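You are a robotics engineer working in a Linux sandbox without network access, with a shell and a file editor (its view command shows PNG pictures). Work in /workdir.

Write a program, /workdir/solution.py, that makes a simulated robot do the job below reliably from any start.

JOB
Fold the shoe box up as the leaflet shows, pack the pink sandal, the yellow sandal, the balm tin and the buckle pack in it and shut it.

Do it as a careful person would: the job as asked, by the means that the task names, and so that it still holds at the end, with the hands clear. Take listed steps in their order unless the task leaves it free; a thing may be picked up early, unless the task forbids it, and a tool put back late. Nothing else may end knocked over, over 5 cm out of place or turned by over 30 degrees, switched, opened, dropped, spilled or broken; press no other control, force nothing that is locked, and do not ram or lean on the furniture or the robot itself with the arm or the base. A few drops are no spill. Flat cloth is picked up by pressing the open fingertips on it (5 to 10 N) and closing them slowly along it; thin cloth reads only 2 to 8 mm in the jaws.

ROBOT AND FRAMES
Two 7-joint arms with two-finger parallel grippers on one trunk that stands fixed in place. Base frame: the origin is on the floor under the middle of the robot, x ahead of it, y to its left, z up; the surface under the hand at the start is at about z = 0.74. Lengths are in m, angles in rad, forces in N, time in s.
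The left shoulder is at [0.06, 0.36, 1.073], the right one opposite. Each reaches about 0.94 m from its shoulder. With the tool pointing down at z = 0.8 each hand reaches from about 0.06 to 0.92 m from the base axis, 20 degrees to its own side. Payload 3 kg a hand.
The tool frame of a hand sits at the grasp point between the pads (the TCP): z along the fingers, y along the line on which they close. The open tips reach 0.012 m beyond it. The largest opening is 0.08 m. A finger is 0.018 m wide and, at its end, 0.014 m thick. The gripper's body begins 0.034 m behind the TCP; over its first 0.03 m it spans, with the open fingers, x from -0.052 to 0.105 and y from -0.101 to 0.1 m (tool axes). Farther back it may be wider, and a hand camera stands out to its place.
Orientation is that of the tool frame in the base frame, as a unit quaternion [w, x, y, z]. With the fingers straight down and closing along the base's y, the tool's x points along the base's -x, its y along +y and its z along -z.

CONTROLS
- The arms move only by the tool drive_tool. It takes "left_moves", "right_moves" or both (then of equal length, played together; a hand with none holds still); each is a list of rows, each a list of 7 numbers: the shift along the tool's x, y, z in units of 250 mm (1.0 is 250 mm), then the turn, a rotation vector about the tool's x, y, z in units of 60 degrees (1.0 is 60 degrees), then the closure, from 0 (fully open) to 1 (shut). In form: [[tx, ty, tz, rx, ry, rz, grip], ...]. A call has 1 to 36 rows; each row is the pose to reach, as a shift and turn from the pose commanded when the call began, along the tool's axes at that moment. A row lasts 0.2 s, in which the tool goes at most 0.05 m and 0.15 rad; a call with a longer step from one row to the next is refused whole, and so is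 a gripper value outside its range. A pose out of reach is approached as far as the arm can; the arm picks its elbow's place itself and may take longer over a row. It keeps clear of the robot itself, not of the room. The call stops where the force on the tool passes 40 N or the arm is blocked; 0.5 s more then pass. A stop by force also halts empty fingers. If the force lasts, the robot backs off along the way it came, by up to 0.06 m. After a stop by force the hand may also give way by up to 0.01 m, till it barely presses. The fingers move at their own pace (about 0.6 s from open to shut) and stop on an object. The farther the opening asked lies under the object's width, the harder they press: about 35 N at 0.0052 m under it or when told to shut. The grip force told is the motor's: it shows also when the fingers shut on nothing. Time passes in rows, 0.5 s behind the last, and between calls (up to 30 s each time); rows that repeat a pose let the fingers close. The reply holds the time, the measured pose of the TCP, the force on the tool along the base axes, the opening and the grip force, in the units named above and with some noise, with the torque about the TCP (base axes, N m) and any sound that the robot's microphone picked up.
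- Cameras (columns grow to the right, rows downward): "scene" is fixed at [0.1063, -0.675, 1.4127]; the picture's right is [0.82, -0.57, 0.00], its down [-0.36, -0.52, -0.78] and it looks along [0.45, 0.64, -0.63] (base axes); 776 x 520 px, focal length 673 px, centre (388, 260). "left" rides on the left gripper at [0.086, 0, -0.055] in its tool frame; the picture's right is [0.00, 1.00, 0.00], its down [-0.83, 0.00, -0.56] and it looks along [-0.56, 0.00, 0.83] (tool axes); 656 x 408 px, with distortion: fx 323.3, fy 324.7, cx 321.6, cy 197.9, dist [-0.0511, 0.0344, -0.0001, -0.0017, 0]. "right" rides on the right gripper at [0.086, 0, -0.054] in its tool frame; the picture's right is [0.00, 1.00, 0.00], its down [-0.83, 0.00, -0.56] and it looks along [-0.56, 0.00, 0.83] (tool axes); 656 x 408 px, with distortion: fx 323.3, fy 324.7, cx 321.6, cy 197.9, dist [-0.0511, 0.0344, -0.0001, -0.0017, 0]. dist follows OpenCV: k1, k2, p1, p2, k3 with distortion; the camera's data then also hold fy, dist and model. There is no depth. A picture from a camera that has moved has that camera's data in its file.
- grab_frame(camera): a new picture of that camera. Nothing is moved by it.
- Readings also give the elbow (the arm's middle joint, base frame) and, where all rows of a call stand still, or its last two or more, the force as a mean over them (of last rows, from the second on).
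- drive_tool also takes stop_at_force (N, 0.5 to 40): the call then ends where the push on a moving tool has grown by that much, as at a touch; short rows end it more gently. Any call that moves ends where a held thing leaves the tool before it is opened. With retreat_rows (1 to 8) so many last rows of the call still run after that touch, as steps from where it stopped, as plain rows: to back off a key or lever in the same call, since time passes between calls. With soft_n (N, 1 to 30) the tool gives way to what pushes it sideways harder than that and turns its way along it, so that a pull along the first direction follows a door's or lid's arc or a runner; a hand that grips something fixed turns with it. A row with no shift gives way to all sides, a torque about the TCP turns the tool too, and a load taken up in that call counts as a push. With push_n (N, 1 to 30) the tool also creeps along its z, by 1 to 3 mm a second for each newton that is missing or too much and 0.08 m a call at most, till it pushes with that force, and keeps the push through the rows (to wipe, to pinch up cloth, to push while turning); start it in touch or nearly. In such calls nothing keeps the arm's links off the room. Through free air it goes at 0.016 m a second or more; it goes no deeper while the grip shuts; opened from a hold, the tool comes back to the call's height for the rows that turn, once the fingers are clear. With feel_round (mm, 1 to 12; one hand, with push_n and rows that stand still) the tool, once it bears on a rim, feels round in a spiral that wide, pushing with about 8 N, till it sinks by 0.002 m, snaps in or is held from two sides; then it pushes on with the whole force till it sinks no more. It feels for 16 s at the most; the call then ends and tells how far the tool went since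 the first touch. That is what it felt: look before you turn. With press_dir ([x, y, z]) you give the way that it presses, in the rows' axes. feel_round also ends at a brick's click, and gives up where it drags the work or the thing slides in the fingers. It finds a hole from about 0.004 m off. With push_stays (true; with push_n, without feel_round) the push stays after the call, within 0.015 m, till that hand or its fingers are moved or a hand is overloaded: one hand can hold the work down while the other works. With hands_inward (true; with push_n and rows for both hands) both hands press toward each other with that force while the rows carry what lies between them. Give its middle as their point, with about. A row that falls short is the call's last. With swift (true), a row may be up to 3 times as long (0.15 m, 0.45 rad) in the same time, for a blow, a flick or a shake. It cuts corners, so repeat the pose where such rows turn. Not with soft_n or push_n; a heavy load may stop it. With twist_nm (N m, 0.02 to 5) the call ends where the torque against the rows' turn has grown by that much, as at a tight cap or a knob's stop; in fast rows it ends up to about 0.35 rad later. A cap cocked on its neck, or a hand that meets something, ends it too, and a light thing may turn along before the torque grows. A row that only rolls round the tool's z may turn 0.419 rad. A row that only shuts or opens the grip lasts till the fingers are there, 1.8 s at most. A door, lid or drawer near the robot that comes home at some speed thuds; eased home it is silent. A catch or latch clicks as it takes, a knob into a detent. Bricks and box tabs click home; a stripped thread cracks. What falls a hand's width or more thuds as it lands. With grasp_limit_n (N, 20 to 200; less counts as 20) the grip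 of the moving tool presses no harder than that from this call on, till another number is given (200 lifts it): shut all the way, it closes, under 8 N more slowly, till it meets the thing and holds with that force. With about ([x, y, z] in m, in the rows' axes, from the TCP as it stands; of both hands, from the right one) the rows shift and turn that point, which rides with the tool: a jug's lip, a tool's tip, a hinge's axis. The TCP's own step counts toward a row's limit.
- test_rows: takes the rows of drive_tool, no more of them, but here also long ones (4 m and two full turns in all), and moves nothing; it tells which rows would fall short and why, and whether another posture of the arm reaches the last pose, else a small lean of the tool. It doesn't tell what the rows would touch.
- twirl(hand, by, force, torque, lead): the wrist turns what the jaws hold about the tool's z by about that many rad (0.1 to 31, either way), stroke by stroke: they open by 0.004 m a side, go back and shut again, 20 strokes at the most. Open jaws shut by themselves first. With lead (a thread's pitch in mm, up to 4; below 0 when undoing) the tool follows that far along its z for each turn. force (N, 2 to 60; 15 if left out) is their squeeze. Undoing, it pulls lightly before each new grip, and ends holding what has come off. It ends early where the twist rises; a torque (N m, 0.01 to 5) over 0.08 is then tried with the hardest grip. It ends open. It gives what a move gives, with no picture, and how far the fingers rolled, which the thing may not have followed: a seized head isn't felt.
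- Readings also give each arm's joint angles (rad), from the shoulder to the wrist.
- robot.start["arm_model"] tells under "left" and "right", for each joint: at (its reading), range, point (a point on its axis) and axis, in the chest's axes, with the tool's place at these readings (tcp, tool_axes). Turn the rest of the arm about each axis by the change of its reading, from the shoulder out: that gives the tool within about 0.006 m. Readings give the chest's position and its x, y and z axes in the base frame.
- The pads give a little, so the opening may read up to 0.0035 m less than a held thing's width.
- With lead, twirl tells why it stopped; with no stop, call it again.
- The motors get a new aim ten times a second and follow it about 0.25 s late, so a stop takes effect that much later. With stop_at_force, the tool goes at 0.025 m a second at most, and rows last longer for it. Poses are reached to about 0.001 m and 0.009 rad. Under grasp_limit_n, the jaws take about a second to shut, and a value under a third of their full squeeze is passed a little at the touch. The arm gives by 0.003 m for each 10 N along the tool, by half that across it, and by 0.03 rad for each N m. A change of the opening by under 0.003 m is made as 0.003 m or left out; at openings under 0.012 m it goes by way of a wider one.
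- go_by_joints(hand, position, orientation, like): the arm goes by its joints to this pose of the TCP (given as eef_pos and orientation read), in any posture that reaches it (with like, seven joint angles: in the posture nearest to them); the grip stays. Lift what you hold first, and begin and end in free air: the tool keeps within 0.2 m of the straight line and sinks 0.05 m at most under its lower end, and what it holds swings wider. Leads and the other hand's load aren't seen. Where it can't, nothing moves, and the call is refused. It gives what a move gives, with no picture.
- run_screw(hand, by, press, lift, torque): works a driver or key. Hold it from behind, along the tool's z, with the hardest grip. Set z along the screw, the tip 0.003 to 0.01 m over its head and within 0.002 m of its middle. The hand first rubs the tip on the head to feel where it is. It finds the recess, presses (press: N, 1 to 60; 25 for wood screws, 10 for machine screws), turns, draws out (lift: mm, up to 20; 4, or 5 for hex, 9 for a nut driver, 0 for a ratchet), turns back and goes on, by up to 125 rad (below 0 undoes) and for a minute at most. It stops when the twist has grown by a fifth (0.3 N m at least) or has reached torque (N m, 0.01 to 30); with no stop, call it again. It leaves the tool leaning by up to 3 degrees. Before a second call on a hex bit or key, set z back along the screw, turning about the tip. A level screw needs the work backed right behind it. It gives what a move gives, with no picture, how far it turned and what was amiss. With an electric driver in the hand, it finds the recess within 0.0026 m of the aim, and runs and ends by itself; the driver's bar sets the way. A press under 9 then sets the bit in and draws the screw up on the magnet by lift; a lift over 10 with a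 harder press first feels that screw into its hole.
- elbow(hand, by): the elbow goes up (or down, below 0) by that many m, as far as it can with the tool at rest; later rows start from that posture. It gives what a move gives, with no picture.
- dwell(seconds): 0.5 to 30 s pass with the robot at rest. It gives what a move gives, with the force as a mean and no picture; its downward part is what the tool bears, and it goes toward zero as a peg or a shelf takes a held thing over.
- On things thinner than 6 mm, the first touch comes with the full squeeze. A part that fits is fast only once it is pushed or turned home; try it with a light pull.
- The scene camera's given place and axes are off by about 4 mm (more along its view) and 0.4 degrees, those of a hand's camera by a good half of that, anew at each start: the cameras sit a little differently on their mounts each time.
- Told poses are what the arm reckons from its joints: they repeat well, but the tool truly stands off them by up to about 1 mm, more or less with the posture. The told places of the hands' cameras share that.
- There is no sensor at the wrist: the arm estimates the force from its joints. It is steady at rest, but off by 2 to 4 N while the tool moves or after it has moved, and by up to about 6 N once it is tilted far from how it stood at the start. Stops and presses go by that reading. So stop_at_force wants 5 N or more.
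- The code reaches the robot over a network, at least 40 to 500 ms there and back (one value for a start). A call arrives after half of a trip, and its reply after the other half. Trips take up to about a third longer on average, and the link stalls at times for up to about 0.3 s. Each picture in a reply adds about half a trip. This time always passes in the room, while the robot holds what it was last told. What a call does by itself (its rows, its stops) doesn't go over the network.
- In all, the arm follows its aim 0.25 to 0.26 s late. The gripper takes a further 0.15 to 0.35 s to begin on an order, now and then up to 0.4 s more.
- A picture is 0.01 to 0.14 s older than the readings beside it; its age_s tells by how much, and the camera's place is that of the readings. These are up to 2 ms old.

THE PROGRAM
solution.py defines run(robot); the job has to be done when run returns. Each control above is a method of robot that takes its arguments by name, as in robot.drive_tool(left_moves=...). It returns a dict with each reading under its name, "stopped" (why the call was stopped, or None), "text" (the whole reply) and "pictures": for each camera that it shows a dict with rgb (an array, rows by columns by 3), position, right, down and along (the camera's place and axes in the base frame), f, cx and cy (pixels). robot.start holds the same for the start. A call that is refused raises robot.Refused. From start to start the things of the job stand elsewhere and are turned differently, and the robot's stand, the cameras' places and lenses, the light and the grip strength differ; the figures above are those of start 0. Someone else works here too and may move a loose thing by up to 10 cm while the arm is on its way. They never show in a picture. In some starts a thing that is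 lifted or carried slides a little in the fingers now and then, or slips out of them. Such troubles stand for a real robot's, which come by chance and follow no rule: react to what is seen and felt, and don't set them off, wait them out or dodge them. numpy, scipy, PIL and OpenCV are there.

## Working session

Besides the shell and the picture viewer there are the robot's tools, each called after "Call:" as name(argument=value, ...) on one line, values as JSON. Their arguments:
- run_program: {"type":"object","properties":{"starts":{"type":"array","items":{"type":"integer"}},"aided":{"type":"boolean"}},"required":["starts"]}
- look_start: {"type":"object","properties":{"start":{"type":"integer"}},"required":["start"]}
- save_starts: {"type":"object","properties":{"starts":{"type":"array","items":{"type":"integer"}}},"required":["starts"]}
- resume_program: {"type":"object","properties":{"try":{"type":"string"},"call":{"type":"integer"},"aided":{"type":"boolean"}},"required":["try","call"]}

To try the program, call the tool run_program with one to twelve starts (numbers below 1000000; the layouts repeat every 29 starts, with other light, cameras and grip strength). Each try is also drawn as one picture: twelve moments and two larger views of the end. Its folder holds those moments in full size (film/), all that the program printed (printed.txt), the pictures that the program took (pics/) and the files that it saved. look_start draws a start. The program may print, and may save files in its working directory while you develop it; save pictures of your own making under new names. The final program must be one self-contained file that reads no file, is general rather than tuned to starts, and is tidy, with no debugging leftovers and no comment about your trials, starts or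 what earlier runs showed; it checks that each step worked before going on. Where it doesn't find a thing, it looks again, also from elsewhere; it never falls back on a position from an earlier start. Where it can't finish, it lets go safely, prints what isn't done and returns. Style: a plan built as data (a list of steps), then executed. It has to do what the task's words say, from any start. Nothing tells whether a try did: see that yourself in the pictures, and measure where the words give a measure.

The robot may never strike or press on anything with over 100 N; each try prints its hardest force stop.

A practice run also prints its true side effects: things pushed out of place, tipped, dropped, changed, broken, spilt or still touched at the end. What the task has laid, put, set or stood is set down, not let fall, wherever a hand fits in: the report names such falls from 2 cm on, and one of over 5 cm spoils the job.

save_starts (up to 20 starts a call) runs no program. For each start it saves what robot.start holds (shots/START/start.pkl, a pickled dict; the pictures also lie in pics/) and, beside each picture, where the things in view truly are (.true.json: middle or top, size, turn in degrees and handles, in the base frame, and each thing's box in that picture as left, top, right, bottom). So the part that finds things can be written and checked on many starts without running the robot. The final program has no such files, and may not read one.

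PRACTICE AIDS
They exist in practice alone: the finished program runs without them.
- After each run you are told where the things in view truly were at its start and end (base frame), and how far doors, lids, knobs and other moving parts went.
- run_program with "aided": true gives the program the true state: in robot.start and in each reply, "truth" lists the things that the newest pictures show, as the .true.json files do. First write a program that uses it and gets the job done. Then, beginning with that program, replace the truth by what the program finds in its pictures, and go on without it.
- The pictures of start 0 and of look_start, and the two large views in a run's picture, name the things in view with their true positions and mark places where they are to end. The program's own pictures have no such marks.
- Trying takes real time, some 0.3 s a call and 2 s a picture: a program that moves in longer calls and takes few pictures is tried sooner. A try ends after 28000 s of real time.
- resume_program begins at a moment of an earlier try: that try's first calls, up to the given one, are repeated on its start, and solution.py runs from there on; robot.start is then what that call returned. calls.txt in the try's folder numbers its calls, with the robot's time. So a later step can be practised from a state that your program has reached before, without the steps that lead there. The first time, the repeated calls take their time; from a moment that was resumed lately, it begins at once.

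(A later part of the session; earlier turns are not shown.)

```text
truly, at the start (base frame, m): shoe box middle [0.52, 0.083, 0.741], turned 179.0 degrees; pink sandal middle [0.551, 0.42, 0.76], turned 135.0 degrees; shoe box inside top [0.52, 0.081, 0.743], turned 179.0 degrees; balm tin middle [0.693, 0.428, 0.75], turned -2.0 degrees; buckle pack middle [0.591, -0.322, 0.751], turned -34.0 degrees; shoe box left lid wing middle [0.637, -0.129, 0.741], turned to 0.0 degrees (shut 90.0, open 0.0); shoe box lid flap middle [0.514, -0.221, 0.741], turned to 0.0 degrees (shut 90.0, open 0.0); shoe box lid middle [0.516, -0.124, 0.741], turned to 0.0 degrees (shut 90.0, open 0.0); shoe box inner wall middle [0.523, 0.245, 0.741], turned to -0.0 degrees (shut 90.0, open 0.0); shoe box wall top middle [0.522, 0.217, 0.741], turned to -0.0 degrees (shut 90.0, open 0.0); shoe box left back ear middle [0.649, -0.025, 0.741], turned to 0.0 degrees (shut 90.0, open 0.0); shoe box front wall middle [0.522, 0.189, 0.741], turned to -0.0 degrees (shut 90.0, open 0.0); shoe box back wall middle [0.518, -0.023, 0.741], turned to -0.0 degrees (shut 90.0, open 0.0); shoe box left front ear middle [0.653, 0.188, 0.741], turned to -0.0 degrees (shut 90.0, open 0.0); shoe box right lid wing middle [0.395, -0.125, 0.741], turned to 0.0 degrees (shut 90.0, open 0.0); shoe box right front ear middle [0.391, 0.193, 0.741], turned to -0.0 degrees (shut 90.0, open 0.0)
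truly, at the end (base frame, m): shoe box wall top middle [0.515, 0.148, 0.791], turned to 89.1 degrees (shut 90.0, open 0.0); shoe box lid flap middle [0.515, 0.14, 0.772], turned to 87.5 degrees (shut 90.0, open 0.0); shoe box front wall middle [0.514, 0.152, 0.766], turned to 89.4 degrees (shut 90.0, open 0.0); shoe box inner wall middle [0.515, 0.145, 0.767], turned to 90.0 degrees (shut 90.0, open 0.0); shoe box lid middle [0.522, 0.063, 0.791], turned to 92.1 degrees (shut 90.0, open 0.0); shoe box left lid wing middle [0.621, 0.075, 0.773], turned to 98.2 degrees (shut 90.0, open 0.0); shoe box right lid wing middle [0.423, 0.058, 0.773], turned to 98.5 degrees (shut 90.0, open 0.0); shoe box left side middle [0.627, 0.079, 0.766], turned to 91.4 degrees (shut 90.0, open 0.0); shoe box right side middle [0.416, 0.061, 0.766], turned to 91.5 degrees (shut 90.0, open 0.0); shoe box back wall middle [0.529, -0.012, 0.766], turned to 87.4 degrees (shut 90.0, open 0.0); box leaflet middle [0.827, 0.122, 0.873], turned -84.0 degrees
truly, parts that move: shoe box left lid wing turns from 90 (shut) to 0 (open) degrees: 0 at the start, 0 to 164.6 on the way, 98.2 at the end; shoe box lid flap turns from 90 (shut) to 0 (open) degrees: 0 at the start, 0 to 114.1 on the way, 87.5 at the end; shoe box lid turns from 90 (shut) to 0 (open) degrees: 0 at the start, -0.3 to 92.1 on the way, 92.1 at the end; shoe box inner wall turns from 90 (shut) to 0 (open) degrees: -0 at the start, -0 to 108.9 on the way, 90 at the end; shoe box wall top turns from 90 (shut) to 0 (open) degrees: -0 at the start, -0.1 to 97.5 on the way, 89.1 at the end; shoe box left back ear turns from 90 (shut) to 0 (open) degrees: 0 at the start, -63.9 to 151.7 on the way, 89.5 at the end; shoe box front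 wall turns from 90 (shut) to 0 (open) degrees: -0 at the start, -0 to 90.5 on the way, 89.4 at the end; shoe box back wall turns from 90 (shut) to 0 (open) degrees: -0 at the start, -5 to 90.5 on the way, 87.4 at the end
The box is folded, packed and shut.

start 123: the program ran to its end; ended at 1303 s after 591 calls; force stops 0; side effects: none; picture: runs/106_start123/film.png
truly, at the start (base frame, m): shoe box middle [0.63, 0.145, 0.741], turned -170.0 degrees; pink sandal middle [0.557, 0.463, 0.76], turned -135.0 degrees; shoe box inside top [0.63, 0.143, 0.743], turned -170.0 degrees; yellow sandal middle [0.753, -0.348, 0.76], turned -165.0 degrees; balm tin middle [0.729, 0.418, 0.75], turned -124.0 degrees; buckle pack middle [0.609, -0.254, 0.751], turned 69.0 degrees; shoe box right lid wing middle [0.548, -0.084, 0.741], turned to 0.0 degrees (shut 90.0, open 0.0); shoe box inner wall middle [0.601, 0.304, 0.741], turned to -0.0 degrees (shut 90.0, open 0.0); shoe box wall top middle [0.606, 0.277, 0.741], turned to -0.0 degrees (shut 90.0, open 0.0); shoe box front wall middle [0.611, 0.249, 0.741], turned to -0.0 degrees (shut 90.0, open 0.0); shoe box lid flap middle [0.684, -0.154, 0.741], turned to 0.0 degrees (shut 90.0, open 0.0); shoe box right back ear middle [0.52, 0.017, 0.741], turned to 0.0 degrees (shut 90.0, open 0.0); shoe box lid middle [0.667, -0.059, 0.741], turned to 0.0 degrees (shut 90.0, open 0.0); shoe box right front ear middle [0.482, 0.227, 0.741], turned to -0.0 degrees (shut 90.0, open 0.0); shoe box left front ear middle [0.739, 0.274, 0.741], turned to -0.0 degrees (shut 90.0, open 0.0); shoe box back wall middle [0.649, 0.04, 0.741], turned to -0.0 degrees (shut 90.0, open 0.0)
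truly, at the end (base frame, m): shoe box wall top middle [0.641, 0.159, 0.791], turned to 88.9 degrees (shut 90.0, open 0.0); shoe box front wall middle [0.641, 0.163, 0.766], turned to 89.4 degrees (shut 90.0, open 0.0); shoe box inner wall middle [0.64, 0.156, 0.767], turned to 90.3 degrees (shut 90.0, open 0.0); shoe box lid flap middle [0.64, 0.151, 0.765], turned to 85.4 degrees (shut 90.0, open 0.0); shoe box lid middle [0.636, 0.074, 0.788], turned to 94.3 degrees (shut 90.0, open 0.0); shoe box right lid wing middle [0.537, 0.082, 0.769], turned to 97.5 degrees (shut 90.0, open 0.0); shoe box left lid wing middle [0.735, 0.071, 0.769], turned to 98.5 degrees (shut 90.0, open 0.0); shoe box right side middle [0.531, 0.087, 0.766], turned to 91.5 degrees (shut 90.0, open 0.0); shoe box left side middle [0.743, 0.075, 0.766], turned to 89.8 degrees (shut 90.0, open 0.0); shoe box back wall middle [0.632, -0.002, 0.766], turned to 87.6 degrees (shut 90.0, open 0.0); box leaflet middle [0.95, -0.039, 0.873], turned -91.0 degrees
truly, parts that move: shoe box right lid wing turns from 90 (shut) to 0 (open) degrees: 0 at the start, 0 to 163.9 on the way, 97.5 at the end; shoe box inner wall turns from 90 (shut) to 0 (open) degrees: -0 at the start, -0 to 111.3 on the way, 90.3 at the end; shoe box wall top turns from 90 (shut) to 0 (open) degrees: -0 at the start, -0.1 to 97.6 on the way, 88.9 at the end; shoe box front wall turns from 90 (shut) to 0 (open) degrees: -0 at the start, -0 to 90.5 on the way, 89.4 at the end; shoe box lid flap turns from 90 (shut) to 0 (open) degrees: 0 at the start, 0 to 106.9 on the way, 85.4 at the end; shoe box right back ear turns from 90 (shut) to 0 (open) degrees: 0 at the start, -68.9 to 152.2 on the way, 89.5 at the end; shoe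 box lid turns from 90 (shut) to 0 (open) degrees: 0 at the start, -0.2 to 94.3 on the way, 94.3 at the end; shoe box right front ear turns from 90 (shut) to 0 (open) degrees: -0 at the start, -68.5 to 146.2 on the way, 89.6 at the end
The box is folded, packed and shut.

start 124: the program ran to its end; ended at 1422 s after 635 calls; force stops 0; side effects: none; picture: runs/106_start124/film.png
truly, at the start (base frame, m): shoe box middle [0.53, 0.039, 0.741], turned 179.0 degrees; pink sandal middle [0.647, 0.299, 0.76], turned 64.0 degrees; shoe box inside top [0.53, 0.037, 0.743], turned 179.0 degrees; yellow sandal middle [0.346, -0.367, 0.76], turned -110.0 degrees; balm tin middle [0.419, 0.292, 0.75], turned 74.0 degrees; buckle pack middle [0.535, -0.367, 0.751], turned -133.0 degrees; shoe box left lid wing middle [0.646, -0.174, 0.741], turned to 0.0 degrees (shut 90.0, open 0.0); shoe box lid flap middle [0.523, -0.265, 0.741], turned to 0.0 degrees (shut 90.0, open 0.0); shoe box lid middle [0.526, -0.168, 0.741], turned to 0.0 degrees (shut 90.0, open 0.0); shoe box left back ear middle [0.659, -0.07, 0.741], turned to 0.0 degrees (shut 90.0, open 0.0); shoe box back wall middle [0.528, -0.067, 0.741], turned to -0.0 degrees (shut 90.0, open 0.0); shoe box inner wall middle [0.534, 0.2, 0.741], turned to -0.0 degrees (shut 90.0, open 0.0); shoe box wall top middle [0.533, 0.173, 0.741], turned to -0.0 degrees (shut 90.0, open 0.0); shoe box front wall middle [0.533, 0.145, 0.741], turned to -0.0 degrees (shut 90.0, open 0.0); box leaflet middle [0.805, -0.016, 0.873], turned -97.0 degrees; shoe box right lid wing middle [0.405, -0.169, 0.741], turned to 0.0 degrees (shut 90.0, open 0.0)
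truly, at the end (base frame, m): shoe box wall top middle [0.434, 0.155, 0.791], turned to 89.3 degrees (shut 90.0, open 0.0); shoe box front wall middle [0.434, 0.158, 0.766], turned to 89.4 degrees (shut 90.0, open 0.0); shoe box inner wall middle [0.434, 0.151, 0.767], turned to 89.9 degrees (shut 90.0, open 0.0); shoe box lid flap middle [0.433, 0.146, 0.764], turned to 84.8 degrees (shut 90.0, open 0.0); shoe box lid middle [0.433, 0.069, 0.787], turned to 94.9 degrees (shut 90.0, open 0.0); shoe box left lid wing middle [0.533, 0.071, 0.768], turned to 98.1 degrees (shut 90.0, open 0.0); shoe box right lid wing middle [0.334, 0.072, 0.768], turned to 97.2 degrees (shut 90.0, open 0.0); shoe box left side middle [0.539, 0.076, 0.766], turned to 91.5 degrees (shut 90.0, open 0.0); shoe box right side middle [0.327, 0.076, 0.766], turned to 91.5 degrees (shut 90.0, open 0.0); shoe box back wall middle [0.433, -0.007, 0.766], turned to 87.6 degrees (shut 90.0, open 0.0); box leaflet middle [0.805, -0.016, 0.873], turned -97.0 degrees
truly, parts that move: shoe box left lid wing turns from 90 (shut) to 0 (open) degrees: 0 at the start, 0 to 165.3 on the way, 98.1 at the end; shoe box lid flap turns from 90 (shut) to 0 (open) degrees: 0 at the start, 0 to 98.3 on the way, 84.8 at the end; shoe box lid turns from 90 (shut) to 0 (open) degrees: 0 at the start, -0.4 to 94.9 on the way, 94.9 at the end; shoe box left back ear turns from 90 (shut) to 0 (open) degrees: 0 at the start, -67.3 to 150 on the way, 89.5 at the end; shoe box back wall turns from 90 (shut) to 0 (open) degrees: -0 at the start, -5.4 to 90.6 on the way, 87.6 at the end; shoe box inner wall turns from 90 (shut) to 0 (open) degrees: -0 at the start, -0 to 109.8 on the way, 89.9 at the end; shoe box wall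 top turns from 90 (shut) to 0 (open) degrees: -0 at the start, -0.1 to 96.9 on the way, 89.3 at the end; shoe box front wall turns from 90 (shut) to 0 (open) degrees: -0 at the start, -0 to 90.5 on the way, 89.4 at the end
prise up the far side: a pose is out of reach
The box is folded, packed and shut.

start 125: the program ran to its end; ended at 1297 s after 626 calls; force stops 2, the hardest at 40 N; side effects: none; picture: runs/106_start125/film.png
truly, at the start (base frame, m): shoe box middle [0.53, 0.037, 0.742], turned -172.0 degrees; pink sandal middle [0.432, 0.278, 0.76], turned 83.0 degrees; shoe box inside top [0.53, 0.035, 0.743], turned -172.0 degrees; yellow sandal middle [0.364, -0.37, 0.76], turned -143.0 degrees; balm tin middle [0.409, 0.412, 0.75], turned 54.0 degrees; buckle pack middle [0.462, -0.437, 0.751], turned -94.0 degrees; shoe box inner wall middle [0.509, 0.197, 0.741], turned to 0.0 degrees (shut 90.0, open 0.0); shoe box wall top middle [0.512, 0.17, 0.742], turned to 0.0 degrees (shut 90.0, open 0.0); shoe box left front ear middle [0.646, 0.16, 0.742], turned to 0.0 degrees (shut 90.0, open 0.0); shoe box front wall middle [0.516, 0.142, 0.742], turned to 0.0 degrees (shut 90.0, open 0.0); shoe box lid flap middle [0.57, -0.265, 0.741], turned to 0.0 degrees (shut 90.0, open 0.0); shoe box left side middle [0.66, 0.054, 0.742], turned to -0.0 degrees (shut 90.0, open 0.0); box leaflet middle [0.787, 0.036, 0.873], turned -87.0 degrees; shoe box lid middle [0.557, -0.169, 0.741], turned to 0.0 degrees (shut 90.0, open 0.0); shoe box right front ear middle [0.386, 0.126, 0.742], turned to 0.0 degrees (shut 90.0, open 0.0); shoe box left lid wing middle [0.678, -0.156, 0.742], turned to 0.0 degrees (shut 90.0, open 0.0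)
truly, at the end (base frame, m): shoe box wall top middle [0.466, 0.144, 0.791], turned to 89.1 degrees (shut 90.0, open 0.0); shoe box front wall middle [0.466, 0.148, 0.766], turned to 89.4 degrees (shut 90.0, open 0.0); shoe box inner wall middle [0.466, 0.14, 0.767], turned to 90.1 degrees (shut 90.0, open 0.0); shoe box lid flap middle [0.466, 0.136, 0.768], turned to 86.4 degrees (shut 90.0, open 0.0); shoe box lid middle [0.467, 0.059, 0.789], turned to 93.3 degrees (shut 90.0, open 0.0); shoe box left lid wing middle [0.567, 0.064, 0.771], turned to 97.1 degrees (shut 90.0, open 0.0); shoe box right lid wing middle [0.368, 0.059, 0.771], turned to 98.7 degrees (shut 90.0, open 0.0); shoe box left side middle [0.573, 0.068, 0.766], turned to 91.4 degrees (shut 90.0, open 0.0); shoe box right side middle [0.361, 0.063, 0.766], turned to 91.5 degrees (shut 90.0, open 0.0); shoe box back wall middle [0.469, -0.017, 0.766], turned to 87.5 degrees (shut 90.0, open 0.0); box leaflet middle [0.787, 0.036, 0.873], turned -87.0 degrees; lock pin middle [0.485, -0.615, 0.774], turned -90.0 degrees
truly, parts that move: shoe box inner wall turns from 90 (shut) to 0 (open) degrees: 0 at the start, 0 to 110.1 on the way, 90.1 at the end; shoe box wall top turns from 90 (shut) to 0 (open) degrees: 0 at the start, -0.1 to 89.5 on the way, 89.1 at the end; shoe box left front ear turns from 90 (shut) to 0 (open) degrees: 0 at the start, -60.2 to 148.1 on the way, 89.6 at the end; shoe box front wall turns from 90 (shut) to 0 (open) degrees: 0 at the start, 0 to 90.5 on the way, 89.4 at the end; shoe box lid flap turns from 90 (shut) to 0 (open) degrees: 0 at the start, 0 to 115.3 on the way, 86.4 at the end; shoe box left side turns from 90 (shut) to 0 (open) degrees: -0 at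 the start, -0 to 157 on the way, 91.4 at the end; shoe box lid turns from 90 (shut) to 0 (open) degrees: 0 at the start, -0.3 to 93.3 on the way, 93.3 at the end; shoe box right front ear turns from 90 (shut) to 0 (open) degrees: 0 at the start, -69.2 to 147 on the way, 89.6 at the end
gather the things out of the way: the buckle pack is not in the jaws
The box is folded, packed and shut.

start 126: the program ran to its end; ended at 1436 s after 627 calls; force stops 0; side effects: none; picture: runs/106_start126/film.png
truly, at the start (base frame, m): shoe box middle [0.586, 0.103, 0.741], turned 156.0 degrees; pink sandal middle [0.843, 0.347, 0.76], turned -110.0 degrees; shoe box inside top [0.585, 0.102, 0.743], turned 156.0 degrees; yellow sandal middle [0.531, -0.304, 0.76], turned -78.0 degrees; balm tin middle [0.609, 0.344, 0.75], turned 147.0 degrees; buckle pack middle [0.729, -0.2, 0.751], turned -45.0 degrees; shoe box right front ear middle [0.51, 0.255, 0.741], turned to -0.0 degrees (shut 90.0, open 0.0); shoe box right side middle [0.466, 0.157, 0.741], turned to 0.0 degrees (shut 90.0, open 0.0); shoe box front wall middle [0.629, 0.2, 0.741], turned to -0.0 degrees (shut 90.0, open 0.0); shoe box wall top middle [0.641, 0.226, 0.741], turned to -0.0 degrees (shut 90.0, open 0.0); shoe box inner wall middle [0.652, 0.251, 0.741], turned to -0.0 degrees (shut 90.0, open 0.0); shoe box right back ear middle [0.423, 0.06, 0.741], turned to 0.0 degrees (shut 90.0, open 0.0); shoe box lid middle [0.502, -0.086, 0.741], turned to 0.0 degrees (shut 90.0, open 0.0); shoe box lid flap middle [0.463, -0.174, 0.741], turned to 0.0 degrees (shut 90.0, open 0.0); shoe box left lid wing middle [0.611, -0.138, 0.741], turned to 0.0 degrees (shut 90.0,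 open 0.0); shoe box back wall middle [0.543, 0.006, 0.741], turned to -0.0 degrees (shut 90.0, open 0.0)
truly, at the end (base frame, m): shoe box wall top middle [0.596, 0.159, 0.791], turned to 89.7 degrees (shut 90.0, open 0.0); shoe box front wall middle [0.596, 0.163, 0.766], turned to 89.4 degrees (shut 90.0, open 0.0); shoe box inner wall middle [0.596, 0.156, 0.766], turned to 89.5 degrees (shut 90.0, open 0.0); shoe box lid flap middle [0.596, 0.151, 0.764], turned to 84.8 degrees (shut 90.0, open 0.0); shoe box lid middle [0.596, 0.074, 0.787], turned to 94.8 degrees (shut 90.0, open 0.0); shoe box right lid wing middle [0.497, 0.076, 0.768], turned to 97.5 degrees (shut 90.0, open 0.0); shoe box left lid wing middle [0.696, 0.077, 0.768], turned to 98.2 degrees (shut 90.0, open 0.0); shoe box right side middle [0.49, 0.08, 0.766], turned to 91.4 degrees (shut 90.0, open 0.0); shoe box left side middle [0.703, 0.082, 0.766], turned to 89.9 degrees (shut 90.0, open 0.0); shoe box back wall middle [0.597, -0.002, 0.766], turned to 87.6 degrees (shut 90.0, open 0.0); box leaflet middle [0.926, -0.003, 0.873], turned -95.0 degrees
truly, parts that move: shoe box right front ear turns from 90 (shut) to 0 (open) degrees: -0 at the start, -62.1 to 143.4 on the way, 89.6 at the end; shoe box right side turns from 90 (shut) to 0 (open) degrees: 0 at the start, 0 to 157.3 on the way, 91.4 at the end; shoe box front wall turns from 90 (shut) to 0 (open) degrees: -0 at the start, -0 to 90.5 on the way, 89.4 at the end; shoe box wall top turns from 90 (shut) to 0 (open) degrees: -0 at the start, -0.1 to 98.1 on the way, 89.7 at the end; shoe box inner wall turns from 90 (shut) to 0 (open) degrees: -0 at the start, -0 to 109 on the way, 89.5 at the end; shoe box right back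 ear turns from 90 (shut) to 0 (open) degrees: 0 at the start, -62.5 to 152.6 on the way, 89.5 at the end; shoe box lid turns from 90 (shut) to 0 (open) degrees: 0 at the start, -0.2 to 94.8 on the way, 94.8 at the end; shoe box lid flap turns from 90 (shut) to 0 (open) degrees: 0 at the start, 0 to 99.8 on the way, 84.8 at the end
pack the pink sandal: the pink sandal is not in the jaws
The box is folded, packed and shut.

start 127: the program ran to its end; ended at 1843 s after 768 calls; force stops 1, the hardest at 42 N; side effects: none; picture: runs/106_start127/film.png
truly, at the start (base frame, m): shoe box middle [0.462, 0.055, 0.741], turned 178.0 degrees; pink sandal middle [0.517, 0.427, 0.76], turned -114.0 degrees; shoe box inside top [0.462, 0.054, 0.743], turned 178.0 degrees; yellow sandal middle [0.423, -0.35, 0.76], turned -34.0 degrees; balm tin middle [0.572, 0.31, 0.75], turned 46.0 degrees; buckle pack middle [0.677, -0.214, 0.751], turned -113.0 degrees; shoe box left lid wing middle [0.576, -0.159, 0.741], turned to 0.0 degrees (shut 90.0, open 0.0); shoe box left back ear middle [0.589, -0.055, 0.741], turned to 0.0 degrees (shut 90.0, open 0.0); shoe box lid middle [0.455, -0.152, 0.741], turned to 0.0 degrees (shut 90.0, open 0.0); box leaflet middle [0.762, 0.11, 0.873], turned -96.0 degrees; shoe box lid flap middle [0.452, -0.248, 0.741], turned to 0.0 degrees (shut 90.0, open 0.0); shoe box left side middle [0.593, 0.051, 0.741], turned to 0.0 degrees (shut 90.0, open 0.0); shoe box back wall middle [0.458, -0.051, 0.741], turned to -0.0 degrees (shut 90.0, open 0.0); shoe box inner wall middle [0.467, 0.217, 0.741], turned to -0.0 degrees (shut 90.0, open 0.0); shoe box left front ear middle [0.596, 0.158, 0.741], turned to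 -0.0 degrees (shut 90.0, open 0.0); shoe box wall top middle [0.466, 0.189, 0.741], turned to -0.0 degrees (shut 90.0, open 0.0)
truly, at the end (base frame, m): shoe box middle [0.448, 0.13, 0.741], turned 177.0 degrees; pink sandal middle [0.516, 0.128, 0.763], turned 84.0 degrees; shoe box inside top [0.448, 0.128, 0.743], turned 177.0 degrees; yellow sandal middle [0.382, 0.135, 0.763], turned 86.0 degrees; balm tin middle [0.448, 0.106, 0.753], turned -16.0 degrees; buckle pack middle [0.449, 0.163, 0.754], turned -92.0 degrees; shoe box wall top middle [0.452, 0.208, 0.791], turned to 89.4 degrees (shut 90.0, open 0.0); shoe box lid flap middle [0.445, 0.062, 0.946], turned to -26.5 degrees (shut 90.0, open 0.0); shoe box front wall middle [0.452, 0.212, 0.766], turned to 89.4 degrees (shut 90.0, open 0.0); shoe box lid middle [0.444, 0.042, 0.853], turned to 55.5 degrees (shut 90.0, open 0.0); shoe box right lid wing middle [0.344, 0.066, 0.851], turned to 93.4 degrees (shut 90.0, open 0.0); shoe box left lid wing middle [0.545, 0.056, 0.85], turned to 95.3 degrees (shut 90.0, open 0.0); shoe box back wall middle [0.444, 0.033, 0.761], turned to 52.3 degrees (shut 90.0, open 0.0); shoe box left side middle [0.554, 0.125, 0.766], turned to 91.5 degrees (shut 90.0, open 0.0); shoe box right side middle [0.343, 0.135, 0.766], turned to 91.6 degrees (shut 90.0, open 0.0); shoe box right back ear middle [0.366, 0.055, 0.765], turned to 89.0 degrees (shut 90.0, open 0.0)
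truly, parts that move: shoe box left lid wing turns from 90 (shut) to 0 (open) degrees: 0 at the start, 0 to 165 on the way, 95.3 at the end; shoe box left back ear turns from 90 (shut) to 0 (open) degrees: 0 at the start, -48.6 to 151.8 on the way, 89.6 at the end; shoe box lid turns from 90 (shut) to 0 (open) degrees: 0 at the start, -0.6 to 91 on the way, 55.5 at the end; shoe box lid flap turns from 90 (shut) to 0 (open) degrees: 0 at the start, -78.5 to 114.2 on the way, -26.5 at the end; shoe box left side turns from 90 (shut) to 0 (open) degrees: 0 at the start, 0 to 153.5 on the way, 91.5 at the end; shoe box back wall turns from 90 (shut) to 0 (open) degrees: -0 at the start, -11.8 to 90.5 on the way, 52.3 at the end; shoe box inner wall turns from 90 (shut) to 0 (open) degrees: -0 at the start, -0 to 109.5 on the way, 89.8 at the end; shoe box left front ear turns from 90 (shut) to 0 (open) degrees: -0 at the start, -48.2 to 144.6 on the way, 89.6 at the end
prise up the far side: a pose is out of reach
shut the lid: a pose is out of reach
shut the lid: stopped in row 3 (right hand): the force on the tool passed its limit at 42 N (the readings are from after the stop); the commanded pose is now the measured one
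shut the lid: the lid has sprung open
shut the lid: the lid has sprung open
shut the lid: the lid has sprung open
shut the lid: the lid has sprung open
Not done: shut the lid

start 128: the program ran to its end; ended at 1242 s after 600 calls; force stops 0; side effects: none; picture: runs/106_start128/film.png
truly, at the start (base frame, m): shoe box middle [0.494, 0.05, 0.741], turned 174.0 degrees; pink sandal middle [0.487, 0.39, 0.76], turned -45.0 degrees; shoe box inside top [0.494, 0.048, 0.743], turned 174.0 degrees; yellow sandal middle [0.35, -0.331, 0.76], turned -2.0 degrees; balm tin middle [0.364, 0.364, 0.75], turned -43.0 degrees; buckle pack middle [0.523, -0.348, 0.751], turned 74.0 degrees; shoe box inner wall middle [0.512, 0.21, 0.741], turned to -0.0 degrees (shut 90.0, open 0.0); shoe box wall top middle [0.509, 0.183, 0.741], turned to -0.0 degrees (shut 90.0, open 0.0); shoe box front wall middle [0.506, 0.155, 0.741], turned to -0.0 degrees (shut 90.0, open 0.0); shoe box left front ear middle [0.636, 0.142, 0.741], turned to -0.0 degrees (shut 90.0, open 0.0); shoe box right front ear middle [0.376, 0.171, 0.741], turned to -0.0 degrees (shut 90.0, open 0.0); shoe box lid middle [0.471, -0.156, 0.741], turned to 0.0 degrees (shut 90.0, open 0.0); shoe box lid flap middle [0.46, -0.252, 0.741], turned to 0.0 degrees (shut 90.0, open 0.0); shoe box left lid wing middle [0.591, -0.173, 0.741], turned to 0.0 degrees (shut 90.0, open 0.0); shoe box left side middle [0.625, 0.035, 0.741], turned to 0.0 degrees (shut 90.0, open 0.0); shoe box back wall middle [0.482, -0.056, 0.741], turned to -0.0 degrees (shut 90.0, open 0.0)
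truly, at the end (base frame, m): shoe box inside top [0.433, 0.077, 0.743], turned -178.0 degrees; shoe box wall top middle [0.43, 0.157, 0.791], turned to 89.9 degrees (shut 90.0, open 0.0); shoe box front wall middle [0.43, 0.161, 0.766], turned to 89.4 degrees (shut 90.0, open 0.0); shoe box inner wall middle [0.43, 0.154, 0.766], turned to 89.3 degrees (shut 90.0, open 0.0); shoe box lid flap middle [0.431, 0.149, 0.766], turned to 85.6 degrees (shut 90.0, open 0.0); shoe box lid middle [0.433, 0.072, 0.788], turned to 94.1 degrees (shut 90.0, open 0.0); shoe box left lid wing middle [0.532, 0.077, 0.769], turned to 97.9 degrees (shut 90.0, open 0.0); shoe box right lid wing middle [0.334, 0.071, 0.769], turned to 98.6 degrees (shut 90.0, open 0.0); shoe box left side middle [0.539, 0.082, 0.766], turned to 91.1 degrees (shut 90.0, open 0.0); shoe box right side middle [0.327, 0.076, 0.766], turned to 91.5 degrees (shut 90.0, open 0.0); shoe box back wall middle [0.435, -0.004, 0.766], turned to 87.6 degrees (shut 90.0, open 0.0); pouring bush middle [0.393, -0.515, 0.779], turned -90.0 degrees; air vent middle [0.353, -0.515, 0.776], turned -90.0 degrees; air vent middle [0.319, -0.515, 0.776], turned -90.0 degrees; box leaflet middle [0.771, 0.019, 0.873], turned -90.0 degrees
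truly, parts that move: shoe box inner wall turns from 90 (shut) to 0 (open) degrees: -0 at the start, -0 to 109.2 on the way, 89.3 at the end; shoe box wall top turns from 90 (shut) to 0 (open) degrees: -0 at the start, -0.1 to 97 on the way, 89.9 at the end; shoe box front wall turns from 90 (shut) to 0 (open) degrees: -0 at the start, -0 to 90.5 on the way, 89.4 at the end; shoe box left front ear turns from 90 (shut) to 0 (open) degrees: -0 at the start, -55 to 144.6 on the way, 89.6 at the end; shoe box right front ear turns from 90 (shut) to 0 (open) degrees: -0 at the start, -72.5 to 148.7 on the way, 89.6 at the end; shoe box lid turns from 90 (shut) to 0 (open) degrees: 0 at the start, -0.7 to 94.1 on the way, 94.1 at the end; shoe box lid flap turns from 90 (shut) to 0 (open) degrees: 0 at the start, 0 to 113.6 on the way, 85.6 at the end; shoe box left lid wing turns from 90 (shut) to 0 (open) degrees: 0 at the start, 0 to 164.2 on the way, 97.9 at the end
The box is folded, packed and shut.

start 129: the program ran to its end; ended at 1331 s after 651 calls; force stops 1, the hardest at 40 N; side effects: none; picture: runs/106_start129/film.png
truly, at the start (base frame, m): shoe box middle [0.667, 0.134, 0.741], turned 167.0 degrees; pink sandal middle [0.505, 0.386, 0.76], turned -158.0 degrees; shoe box inside top [0.666, 0.132, 0.743], turned 167.0 degrees; yellow sandal middle [0.645, -0.375, 0.76], turned -31.0 degrees; balm tin middle [0.67, 0.388, 0.75], turned 43.0 degrees; buckle pack middle [0.774, -0.283, 0.751], turned 179.0 degrees; shoe box right front ear middle [0.563, 0.268, 0.741], turned to -0.0 degrees (shut 90.0, open 0.0); shoe box wall top middle [0.696, 0.265, 0.741], turned to -0.0 degrees (shut 90.0, open 0.0); shoe box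 front wall middle [0.69, 0.238, 0.741], turned to -0.0 degrees (shut 90.0, open 0.0); shoe box inner wall middle [0.702, 0.291, 0.741], turned to -0.0 degrees (shut 90.0, open 0.0); shoe box right side middle [0.539, 0.163, 0.741], turned to 0.0 degrees (shut 90.0, open 0.0); shoe box lid flap middle [0.6, -0.162, 0.741], turned to 0.0 degrees (shut 90.0, open 0.0); shoe box left front ear middle [0.818, 0.21, 0.741], turned to -0.0 degrees (shut 90.0, open 0.0); shoe box right back ear middle [0.516, 0.06, 0.741], turned to 0.0 degrees (shut 90.0, open 0.0); shoe box back wall middle [0.643, 0.03, 0.741], turned to -0.0 degrees (shut 90.0, open 0.0); shoe box lid middle [0.621, -0.068, 0.741], turned to 0.0 degrees (shut 90.0, open 0.0)
truly, at the end (base frame, m): shoe box middle [0.639, 0.06, 0.741], turned 179.0 degrees; shoe box wall top middle [0.641, 0.139, 0.791], turned to 89.2 degrees (shut 90.0, open 0.0); shoe box front wall middle [0.641, 0.142, 0.766], turned to 89.4 degrees (shut 90.0, open 0.0); shoe box inner wall middle [0.64, 0.135, 0.767], turned to 90.0 degrees (shut 90.0, open 0.0); shoe box lid flap middle [0.64, 0.13, 0.764], turned to 84.8 degrees (shut 90.0, open 0.0); shoe box lid middle [0.639, 0.053, 0.787], turned to 94.8 degrees (shut 90.0, open 0.0); shoe box left lid wing middle [0.738, 0.053, 0.768], turned to 99.5 degrees (shut 90.0, open 0.0); shoe box right lid wing middle [0.539, 0.058, 0.768], turned to 97.4 degrees (shut 90.0, open 0.0); shoe box left side middle [0.745, 0.058, 0.766], turned to 90.0 degrees (shut 90.0, open 0.0); shoe box right side middle [0.533, 0.063, 0.766], turned to 91.5 degrees (shut 90.0, open 0.0); shoe box back wall middle [0.637, -0.022, 0.766], turned to 87.6 degrees (shut 90.0, open 0.0); box leaflet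 middle [0.98, -0.059, 0.873], turned -87.0 degrees; lock pin middle [0.639, -0.615, 0.774], turned -90.0 degrees; lock pin middle [0.685, -0.615, 0.774], turned -90.0 degrees; pouring bush middle [0.593, -0.615, 0.779], turned -90.0 degrees
truly, parts that move: shoe box right front ear turns from 90 (shut) to 0 (open) degrees: -0 at the start, -66.8 to 145.6 on the way, 89.6 at the end; shoe box wall top turns from 90 (shut) to 0 (open) degrees: -0 at the start, -0.1 to 97.7 on the way, 89.2 at the end; shoe box front wall turns from 90 (shut) to 0 (open) degrees: -0 at the start, -0 to 90.5 on the way, 89.4 at the end; shoe box inner wall turns from 90 (shut) to 0 (open) degrees: -0 at the start, -0 to 108.4 on the way, 90 at the end; shoe box right side turns from 90 (shut) to 0 (open) degrees: 0 at the start, 0 to 158.8 on the way, 91.5 at the end; shoe box lid flap turns from 90 (shut) to 0 (open) degrees: 0 at the start, 0 to 101 on the way, 84.8 at the end; shoe box left front ear turns from 90 (shut) to 0 (open) degrees: -0 at the start, -32.6 to 144.2 on the way, 89.6 at the end; shoe box right back ear turns from 90 (shut) to 0 (open) degrees: 0 at the start, -67.2 to 154.4 on the way, 89.5 at the end
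gather the things out of the way: the balm tin is not in the jaws
fold the near back ear in: the near back ear does not stay in
prise up the flap: the flap stays flat
The box is folded, packed and shut.

start 130: the program ran to its end; ended at 1312 s after 640 calls; force stops 0; side effects: none; picture: runs/106_start130/film.png
truly, at the start (base frame, m): shoe box middle [0.501, 0.037, 0.741], turned 156.0 degrees; pink sandal middle [0.548, 0.347, 0.76], turned 67.0 degrees; shoe box inside top [0.5, 0.035, 0.743], turned 156.0 degrees; yellow sandal middle [0.532, -0.386, 0.76], turned -162.0 degrees; balm tin middle [0.84, 0.193, 0.75], turned 14.0 degrees; buckle pack middle [0.602, -0.239, 0.751], turned 97.0 degrees; shoe box inner wall middle [0.565, 0.185, 0.741], turned to -0.0 degrees (shut 90.0, open 0.0); shoe box wall top middle [0.554, 0.16, 0.741], turned to -0.0 degrees (shut 90.0, open 0.0); shoe box front wall middle [0.543, 0.134, 0.741], turned to -0.0 degrees (shut 90.0, open 0.0); shoe box left front ear middle [0.664, 0.083, 0.741], turned to -0.0 degrees (shut 90.0, open 0.0); shoe box left lid wing middle [0.528, -0.204, 0.741], turned to 0.0 degrees (shut 90.0, open 0.0); shoe box right front ear middle [0.423, 0.188, 0.741], turned to -0.0 degrees (shut 90.0, open 0.0); shoe box left side middle [0.621, -0.015, 0.741], turned to 0.0 degrees (shut 90.0, open 0.0); shoe box left back ear middle [0.579, -0.112, 0.741], turned to 0.0 degrees (shut 90.0, open 0.0); shoe box lid flap middle [0.38, -0.242, 0.741], turned to 0.0 degrees (shut 90.0, open 0.0); shoe box lid middle [0.418, -0.153, 0.741], turned to -0.0 degrees (shut 90.0, open 0.0)
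truly, at the end (base frame, m): shoe box wall top middle [0.538, 0.147, 0.791], turned to 89.9 degrees (shut 90.0, open 0.0); shoe box front wall middle [0.538, 0.15, 0.766], turned to 89.4 degrees (shut 90.0, open 0.0); shoe box inner wall middle [0.538, 0.143, 0.766], turned to 89.3 degrees (shut 90.0, open 0.0); shoe box lid flap middle [0.538, 0.139, 0.764], turned to 85.0 degrees (shut 90.0, open 0.0); shoe box lid middle [0.537, 0.061, 0.787], turned to 94.7 degrees (shut 90.0, open 0.0); shoe box left lid wing middle [0.636, 0.062, 0.769], turned to 98.4 degrees (shut 90.0, open 0.0); shoe box right lid wing middle [0.437, 0.065, 0.769], turned to 97.1 degrees (shut 90.0, open 0.0); shoe box left side middle [0.643, 0.067, 0.766], turned to 89.9 degrees (shut 90.0, open 0.0); shoe box right side middle [0.431, 0.07, 0.766], turned to 91.5 degrees (shut 90.0, open 0.0); shoe box back wall middle [0.536, -0.014, 0.766], turned to 87.6 degrees (shut 90.0, open 0.0); box leaflet middle [0.86, -0.155, 0.873], turned -90.0 degrees
truly, parts that move: shoe box inner wall turns from 90 (shut) to 0 (open) degrees: -0 at the start, -0 to 109.1 on the way, 89.3 at the end; shoe box wall top turns from 90 (shut) to 0 (open) degrees: -0 at the start, -0.1 to 97.9 on the way, 89.9 at the end; shoe box front wall turns from 90 (shut) to 0 (open) degrees: -0 at the start, -0 to 90.5 on the way, 89.4 at the end; shoe box left front ear turns from 90 (shut) to 0 (open) degrees: -0 at the start, -40.8 to 143.7 on the way, 89.6 at the end; shoe box left lid wing turns from 90 (shut) to 0 (open) degrees: 0 at the start, 0 to 166 on the way, 98.4 at the end; shoe box right front ear turns from 90 (shut) to 0 (open) degrees: -0 at the start, -69 to 150 on the way, 89.6 at the end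; shoe box left side turns from 90 (shut) to 0 (open) degrees: 0 at the start, 0 to 151.5 on the way, 89.9 at the end; shoe box left back ear turns from 90 (shut) to 0 (open) degrees: 0 at the start, -41.2 to 149.9 on the way, 89.4 at the end
gather the things out of the way: the yellow sandal is not in the jaws
prise up the flap: the flap stays flat
The box is folded, packed and shut.
```

```bash
cd /workdir; ls runs/106_start127; tail -135 runs/106_start127/calls.txt | head -75 | cut -c1-200
```

```text
calls.txt
film
film.png
pics
printed.txt
solution.py
634 1538.9 s drive_tool
635 1540.8 s drive_tool
636 1542.6 s drive_tool
637 1546.7 s drive_tool
638 1548.3 s drive_tool
639 1550.1 s drive_tool
640 1551.6 s drive_tool
641 1553.2 s drive_tool
642 1554.6 s drive_tool
643 1556.4 s drive_tool
644 1558.1 s drive_tool
645 1562.0 s drive_tool
646 1563.2 s drive_tool
647 1567.1 s drive_tool
648 1568.3 s go_by_joints
649 1569.5 s drive_tool
650 1573.1 s drive_tool
651 1574.7 s go_by_joints
652 1578.6 s drive_tool
653 1579.0 s grab_frame
654 1582.2 s drive_tool
655 1586.9 s drive_tool
656 1588.4 s drive_tool
657 1591.2 s drive_tool
658 1593.3 s drive_tool
659 1595.2 s drive_tool
660 1596.9 s drive_tool
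661 1600.2 s drive_tool
662 1601.5 s drive_tool
663 1602.7 s drive_tool
664 1604.0 s drive_tool
665 1605.5 s drive_tool
666 1606.8 s drive_tool
667 1608.7 s drive_tool
668 1611.3 s drive_tool
669 1613.3 s drive_tool
670 1617.2 s dwell
671 1619.0 s drive_tool
672 1620.7 s drive_tool
673 1624.7 s drive_tool
674 1625.0 s grab_frame
675 1625.7 s grab_frame
676 1631.8 s drive_tool
677 1633.1 s drive_tool
678 1637.0 s drive_tool
679 1638.7 s go_by_joints
680 1640.1 s drive_tool
681 1643.6 s drive_tool
682 1645.9 s go_by_joints
683 1649.8 s drive_tool
684 1650.2 s grab_frame
685 1655.5 s drive_tool
686 1656.9 s drive_tool
687 1659.6 s drive_tool
688 1661.7 s drive_tool
689 1663.6 s drive_tool
690 1665.2 s drive_tool
691 1668.9 s drive_tool
692 1670.6 s drive_tool
693 1671.9 s drive_tool
694 1673.2 s drive_tool
695 1674.8 s drive_tool
696 1676.1 s drive_tool
697 1678.1 s drive_tool
698 1679.3 s drive_tool
699 1682.0 s drive_tool
700 1684.0 s drive_tool
701 1687.9 s dwell
702 1689.6 s drive_tool
703 1691.3 s drive_tool
704 1695.3 s drive_tool
705 1695.9 s grab_frame
706 1696.4 s grab_frame
707 1702.0 s drive_tool
708 1703.3 s drive_tool
```

View /workdir/runs/106_start127/film.png

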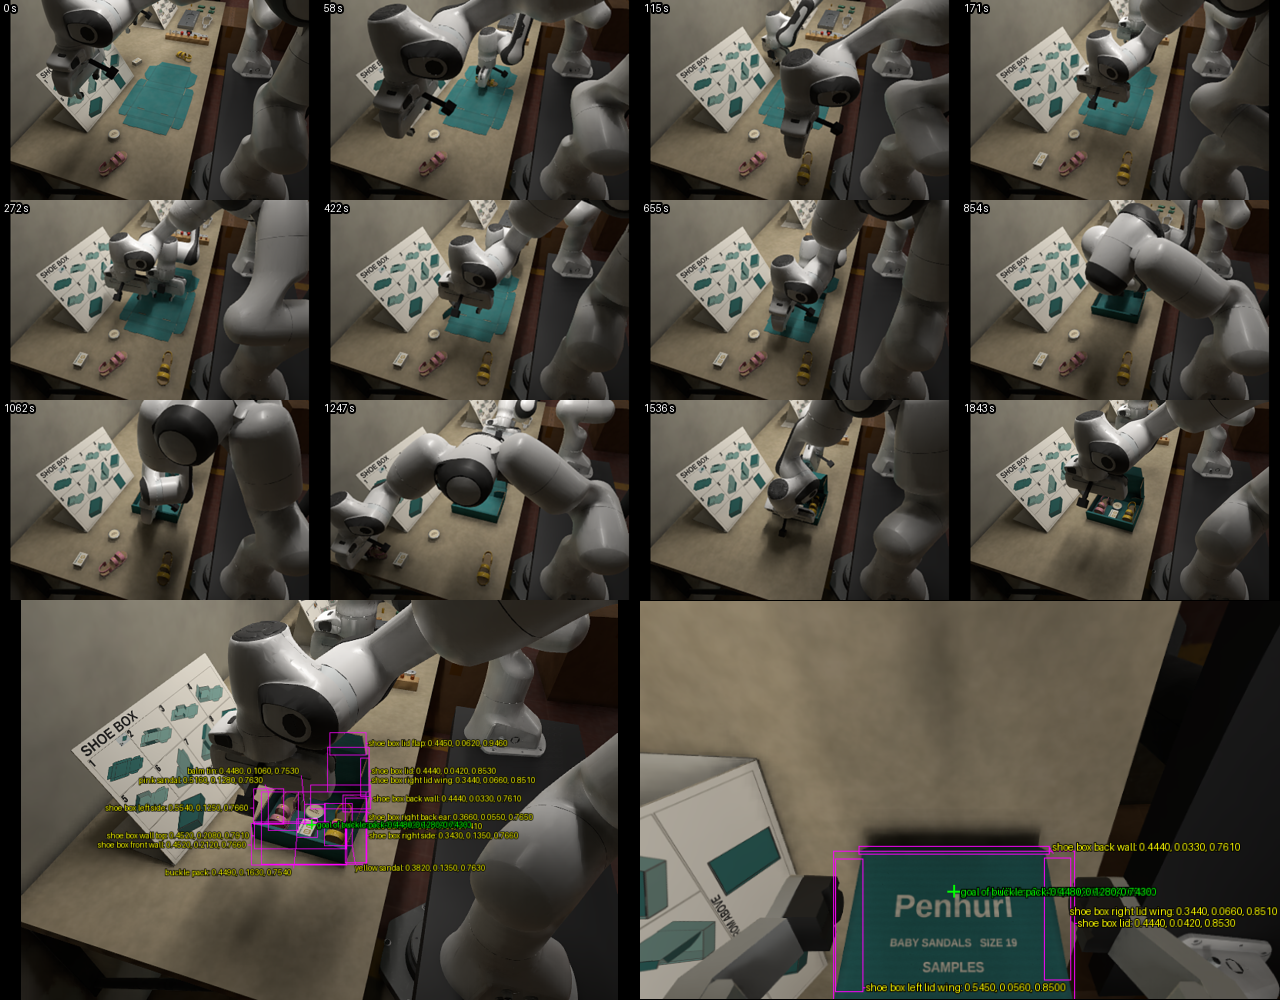

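```bash
cd /workdir && grep -n "go_by_joints\|grab_frame" runs/106_start127/calls.txt | sed -n '/^5[89][0-9]\|^6[0-4][0-9]/p' | cut -d: -f2 | tr '\n' ';'; echo; sed -n 596,635p runs/106_start127/calls.txt | tr '\n' ';'; echo; ls runs/106_start127/pics | grep png | tail -22 | tr '\n' ' '; cat tmp/last.py; python3 tmp/last.py 106_start127 3 6 10
```

```text
580 1409.2 s grab_frame;582 1413.4 s grab_frame;584 1418.3 s grab_frame;586 1422.8 s grab_frame;597 1450.9 s grab_frame;600 1456.8 s go_by_joints;603 1464.4 s go_by_joints;605 1468.6 s grab_frame;624 1511.6 s go_by_joints;627 1518.5 s go_by_joints;629 1522.8 s grab_frame;648 1568.3 s go_by_joints;
596 1450.4 s drive_tool;597 1450.9 s grab_frame;598 1452.8 s drive_tool;599 1455.4 s drive_tool;600 1456.8 s go_by_joints;601 1458.3 s drive_tool;602 1461.8 s drive_tool;603 1464.4 s go_by_joints;604 1468.3 s drive_tool;605 1468.6 s grab_frame;606 1473.4 s drive_tool;607 1474.9 s drive_tool;608 1478.7 s drive_tool;609 1482.1 s drive_tool;610 1484.0 s drive_tool;611 1485.6 s drive_tool;612 1489.1 s drive_tool;613 1490.6 s drive_tool;614 1491.8 s drive_tool;615 1493.1 s drive_tool;616 1494.5 s drive_tool;617 1496.2 s drive_tool;618 1497.5 s drive_tool;619 1499.2 s drive_tool;620 1500.8 s drive_tool;621 1504.7 s drive_tool;622 1506.2 s drive_tool;623 1510.2 s drive_tool;624 1511.6 s go_by_joints;625 1513.1 s drive_tool;626 1516.5 s drive_tool;627 1518.5 s go_by_joints;628 1522.4 s drive_tool;629 1522.8 s grab_frame;630 1525.8 s drive_tool;631 1530.5 s drive_tool;632 1532.0 s drive_tool;633 1535.6 s drive_tool;634 1538.9 s drive_tool;635 1540.8 s drive_tool;
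624_left.png 626_left.png 628_left.png 640_left.png 642_left.png 644_left.png 646_left.png 657_left.png 666_left.png 690_left.png 715_left.png 737_left.png 738_right.png 747_left.png 768_left.png 769_right.png 779_left.png 799_left.png 800_right.png 809_left.png 831_left.png 832_right.png #!/usr/bin/env python3
# last.py RUN cols count [skip] -> tmp/a.png : the last pictures of a final-build run
import sys, glob, cv2, numpy as np
run, cols, count = sys.argv[1], int(sys.argv[2]), int(sys.argv[3]); skip = int(sys.argv[4]) if len(sys.argv) > 4 else 0
fs = sorted(glob.glob(f'/workdir/runs/{run}/pics/*.png'), key=lambda f: int(f.split('/')[-1].split('_')[0])); fs = [f for f in fs if 'scene' not in f]
fs = fs[len(fs) - count - skip:len(fs) - skip]; ims = []
for f in fs:
    im = cv2.imread(f); im = (255 * (im / 255) ** 0.75).astype(np.uint8); cv2.putText(im, f.split('/')[-1], (5, 20), 0, 0.6, (0, 0, 255), 2); ims.append(im)
while len(ims) % cols: ims.append(np.zeros_like(ims[0]))
cv2.imwrite('/workdir/tmp/a.png', np.vstack([np.hstack(ims[i:i + cols]) for i in range(0, len(ims), cols)]))
```

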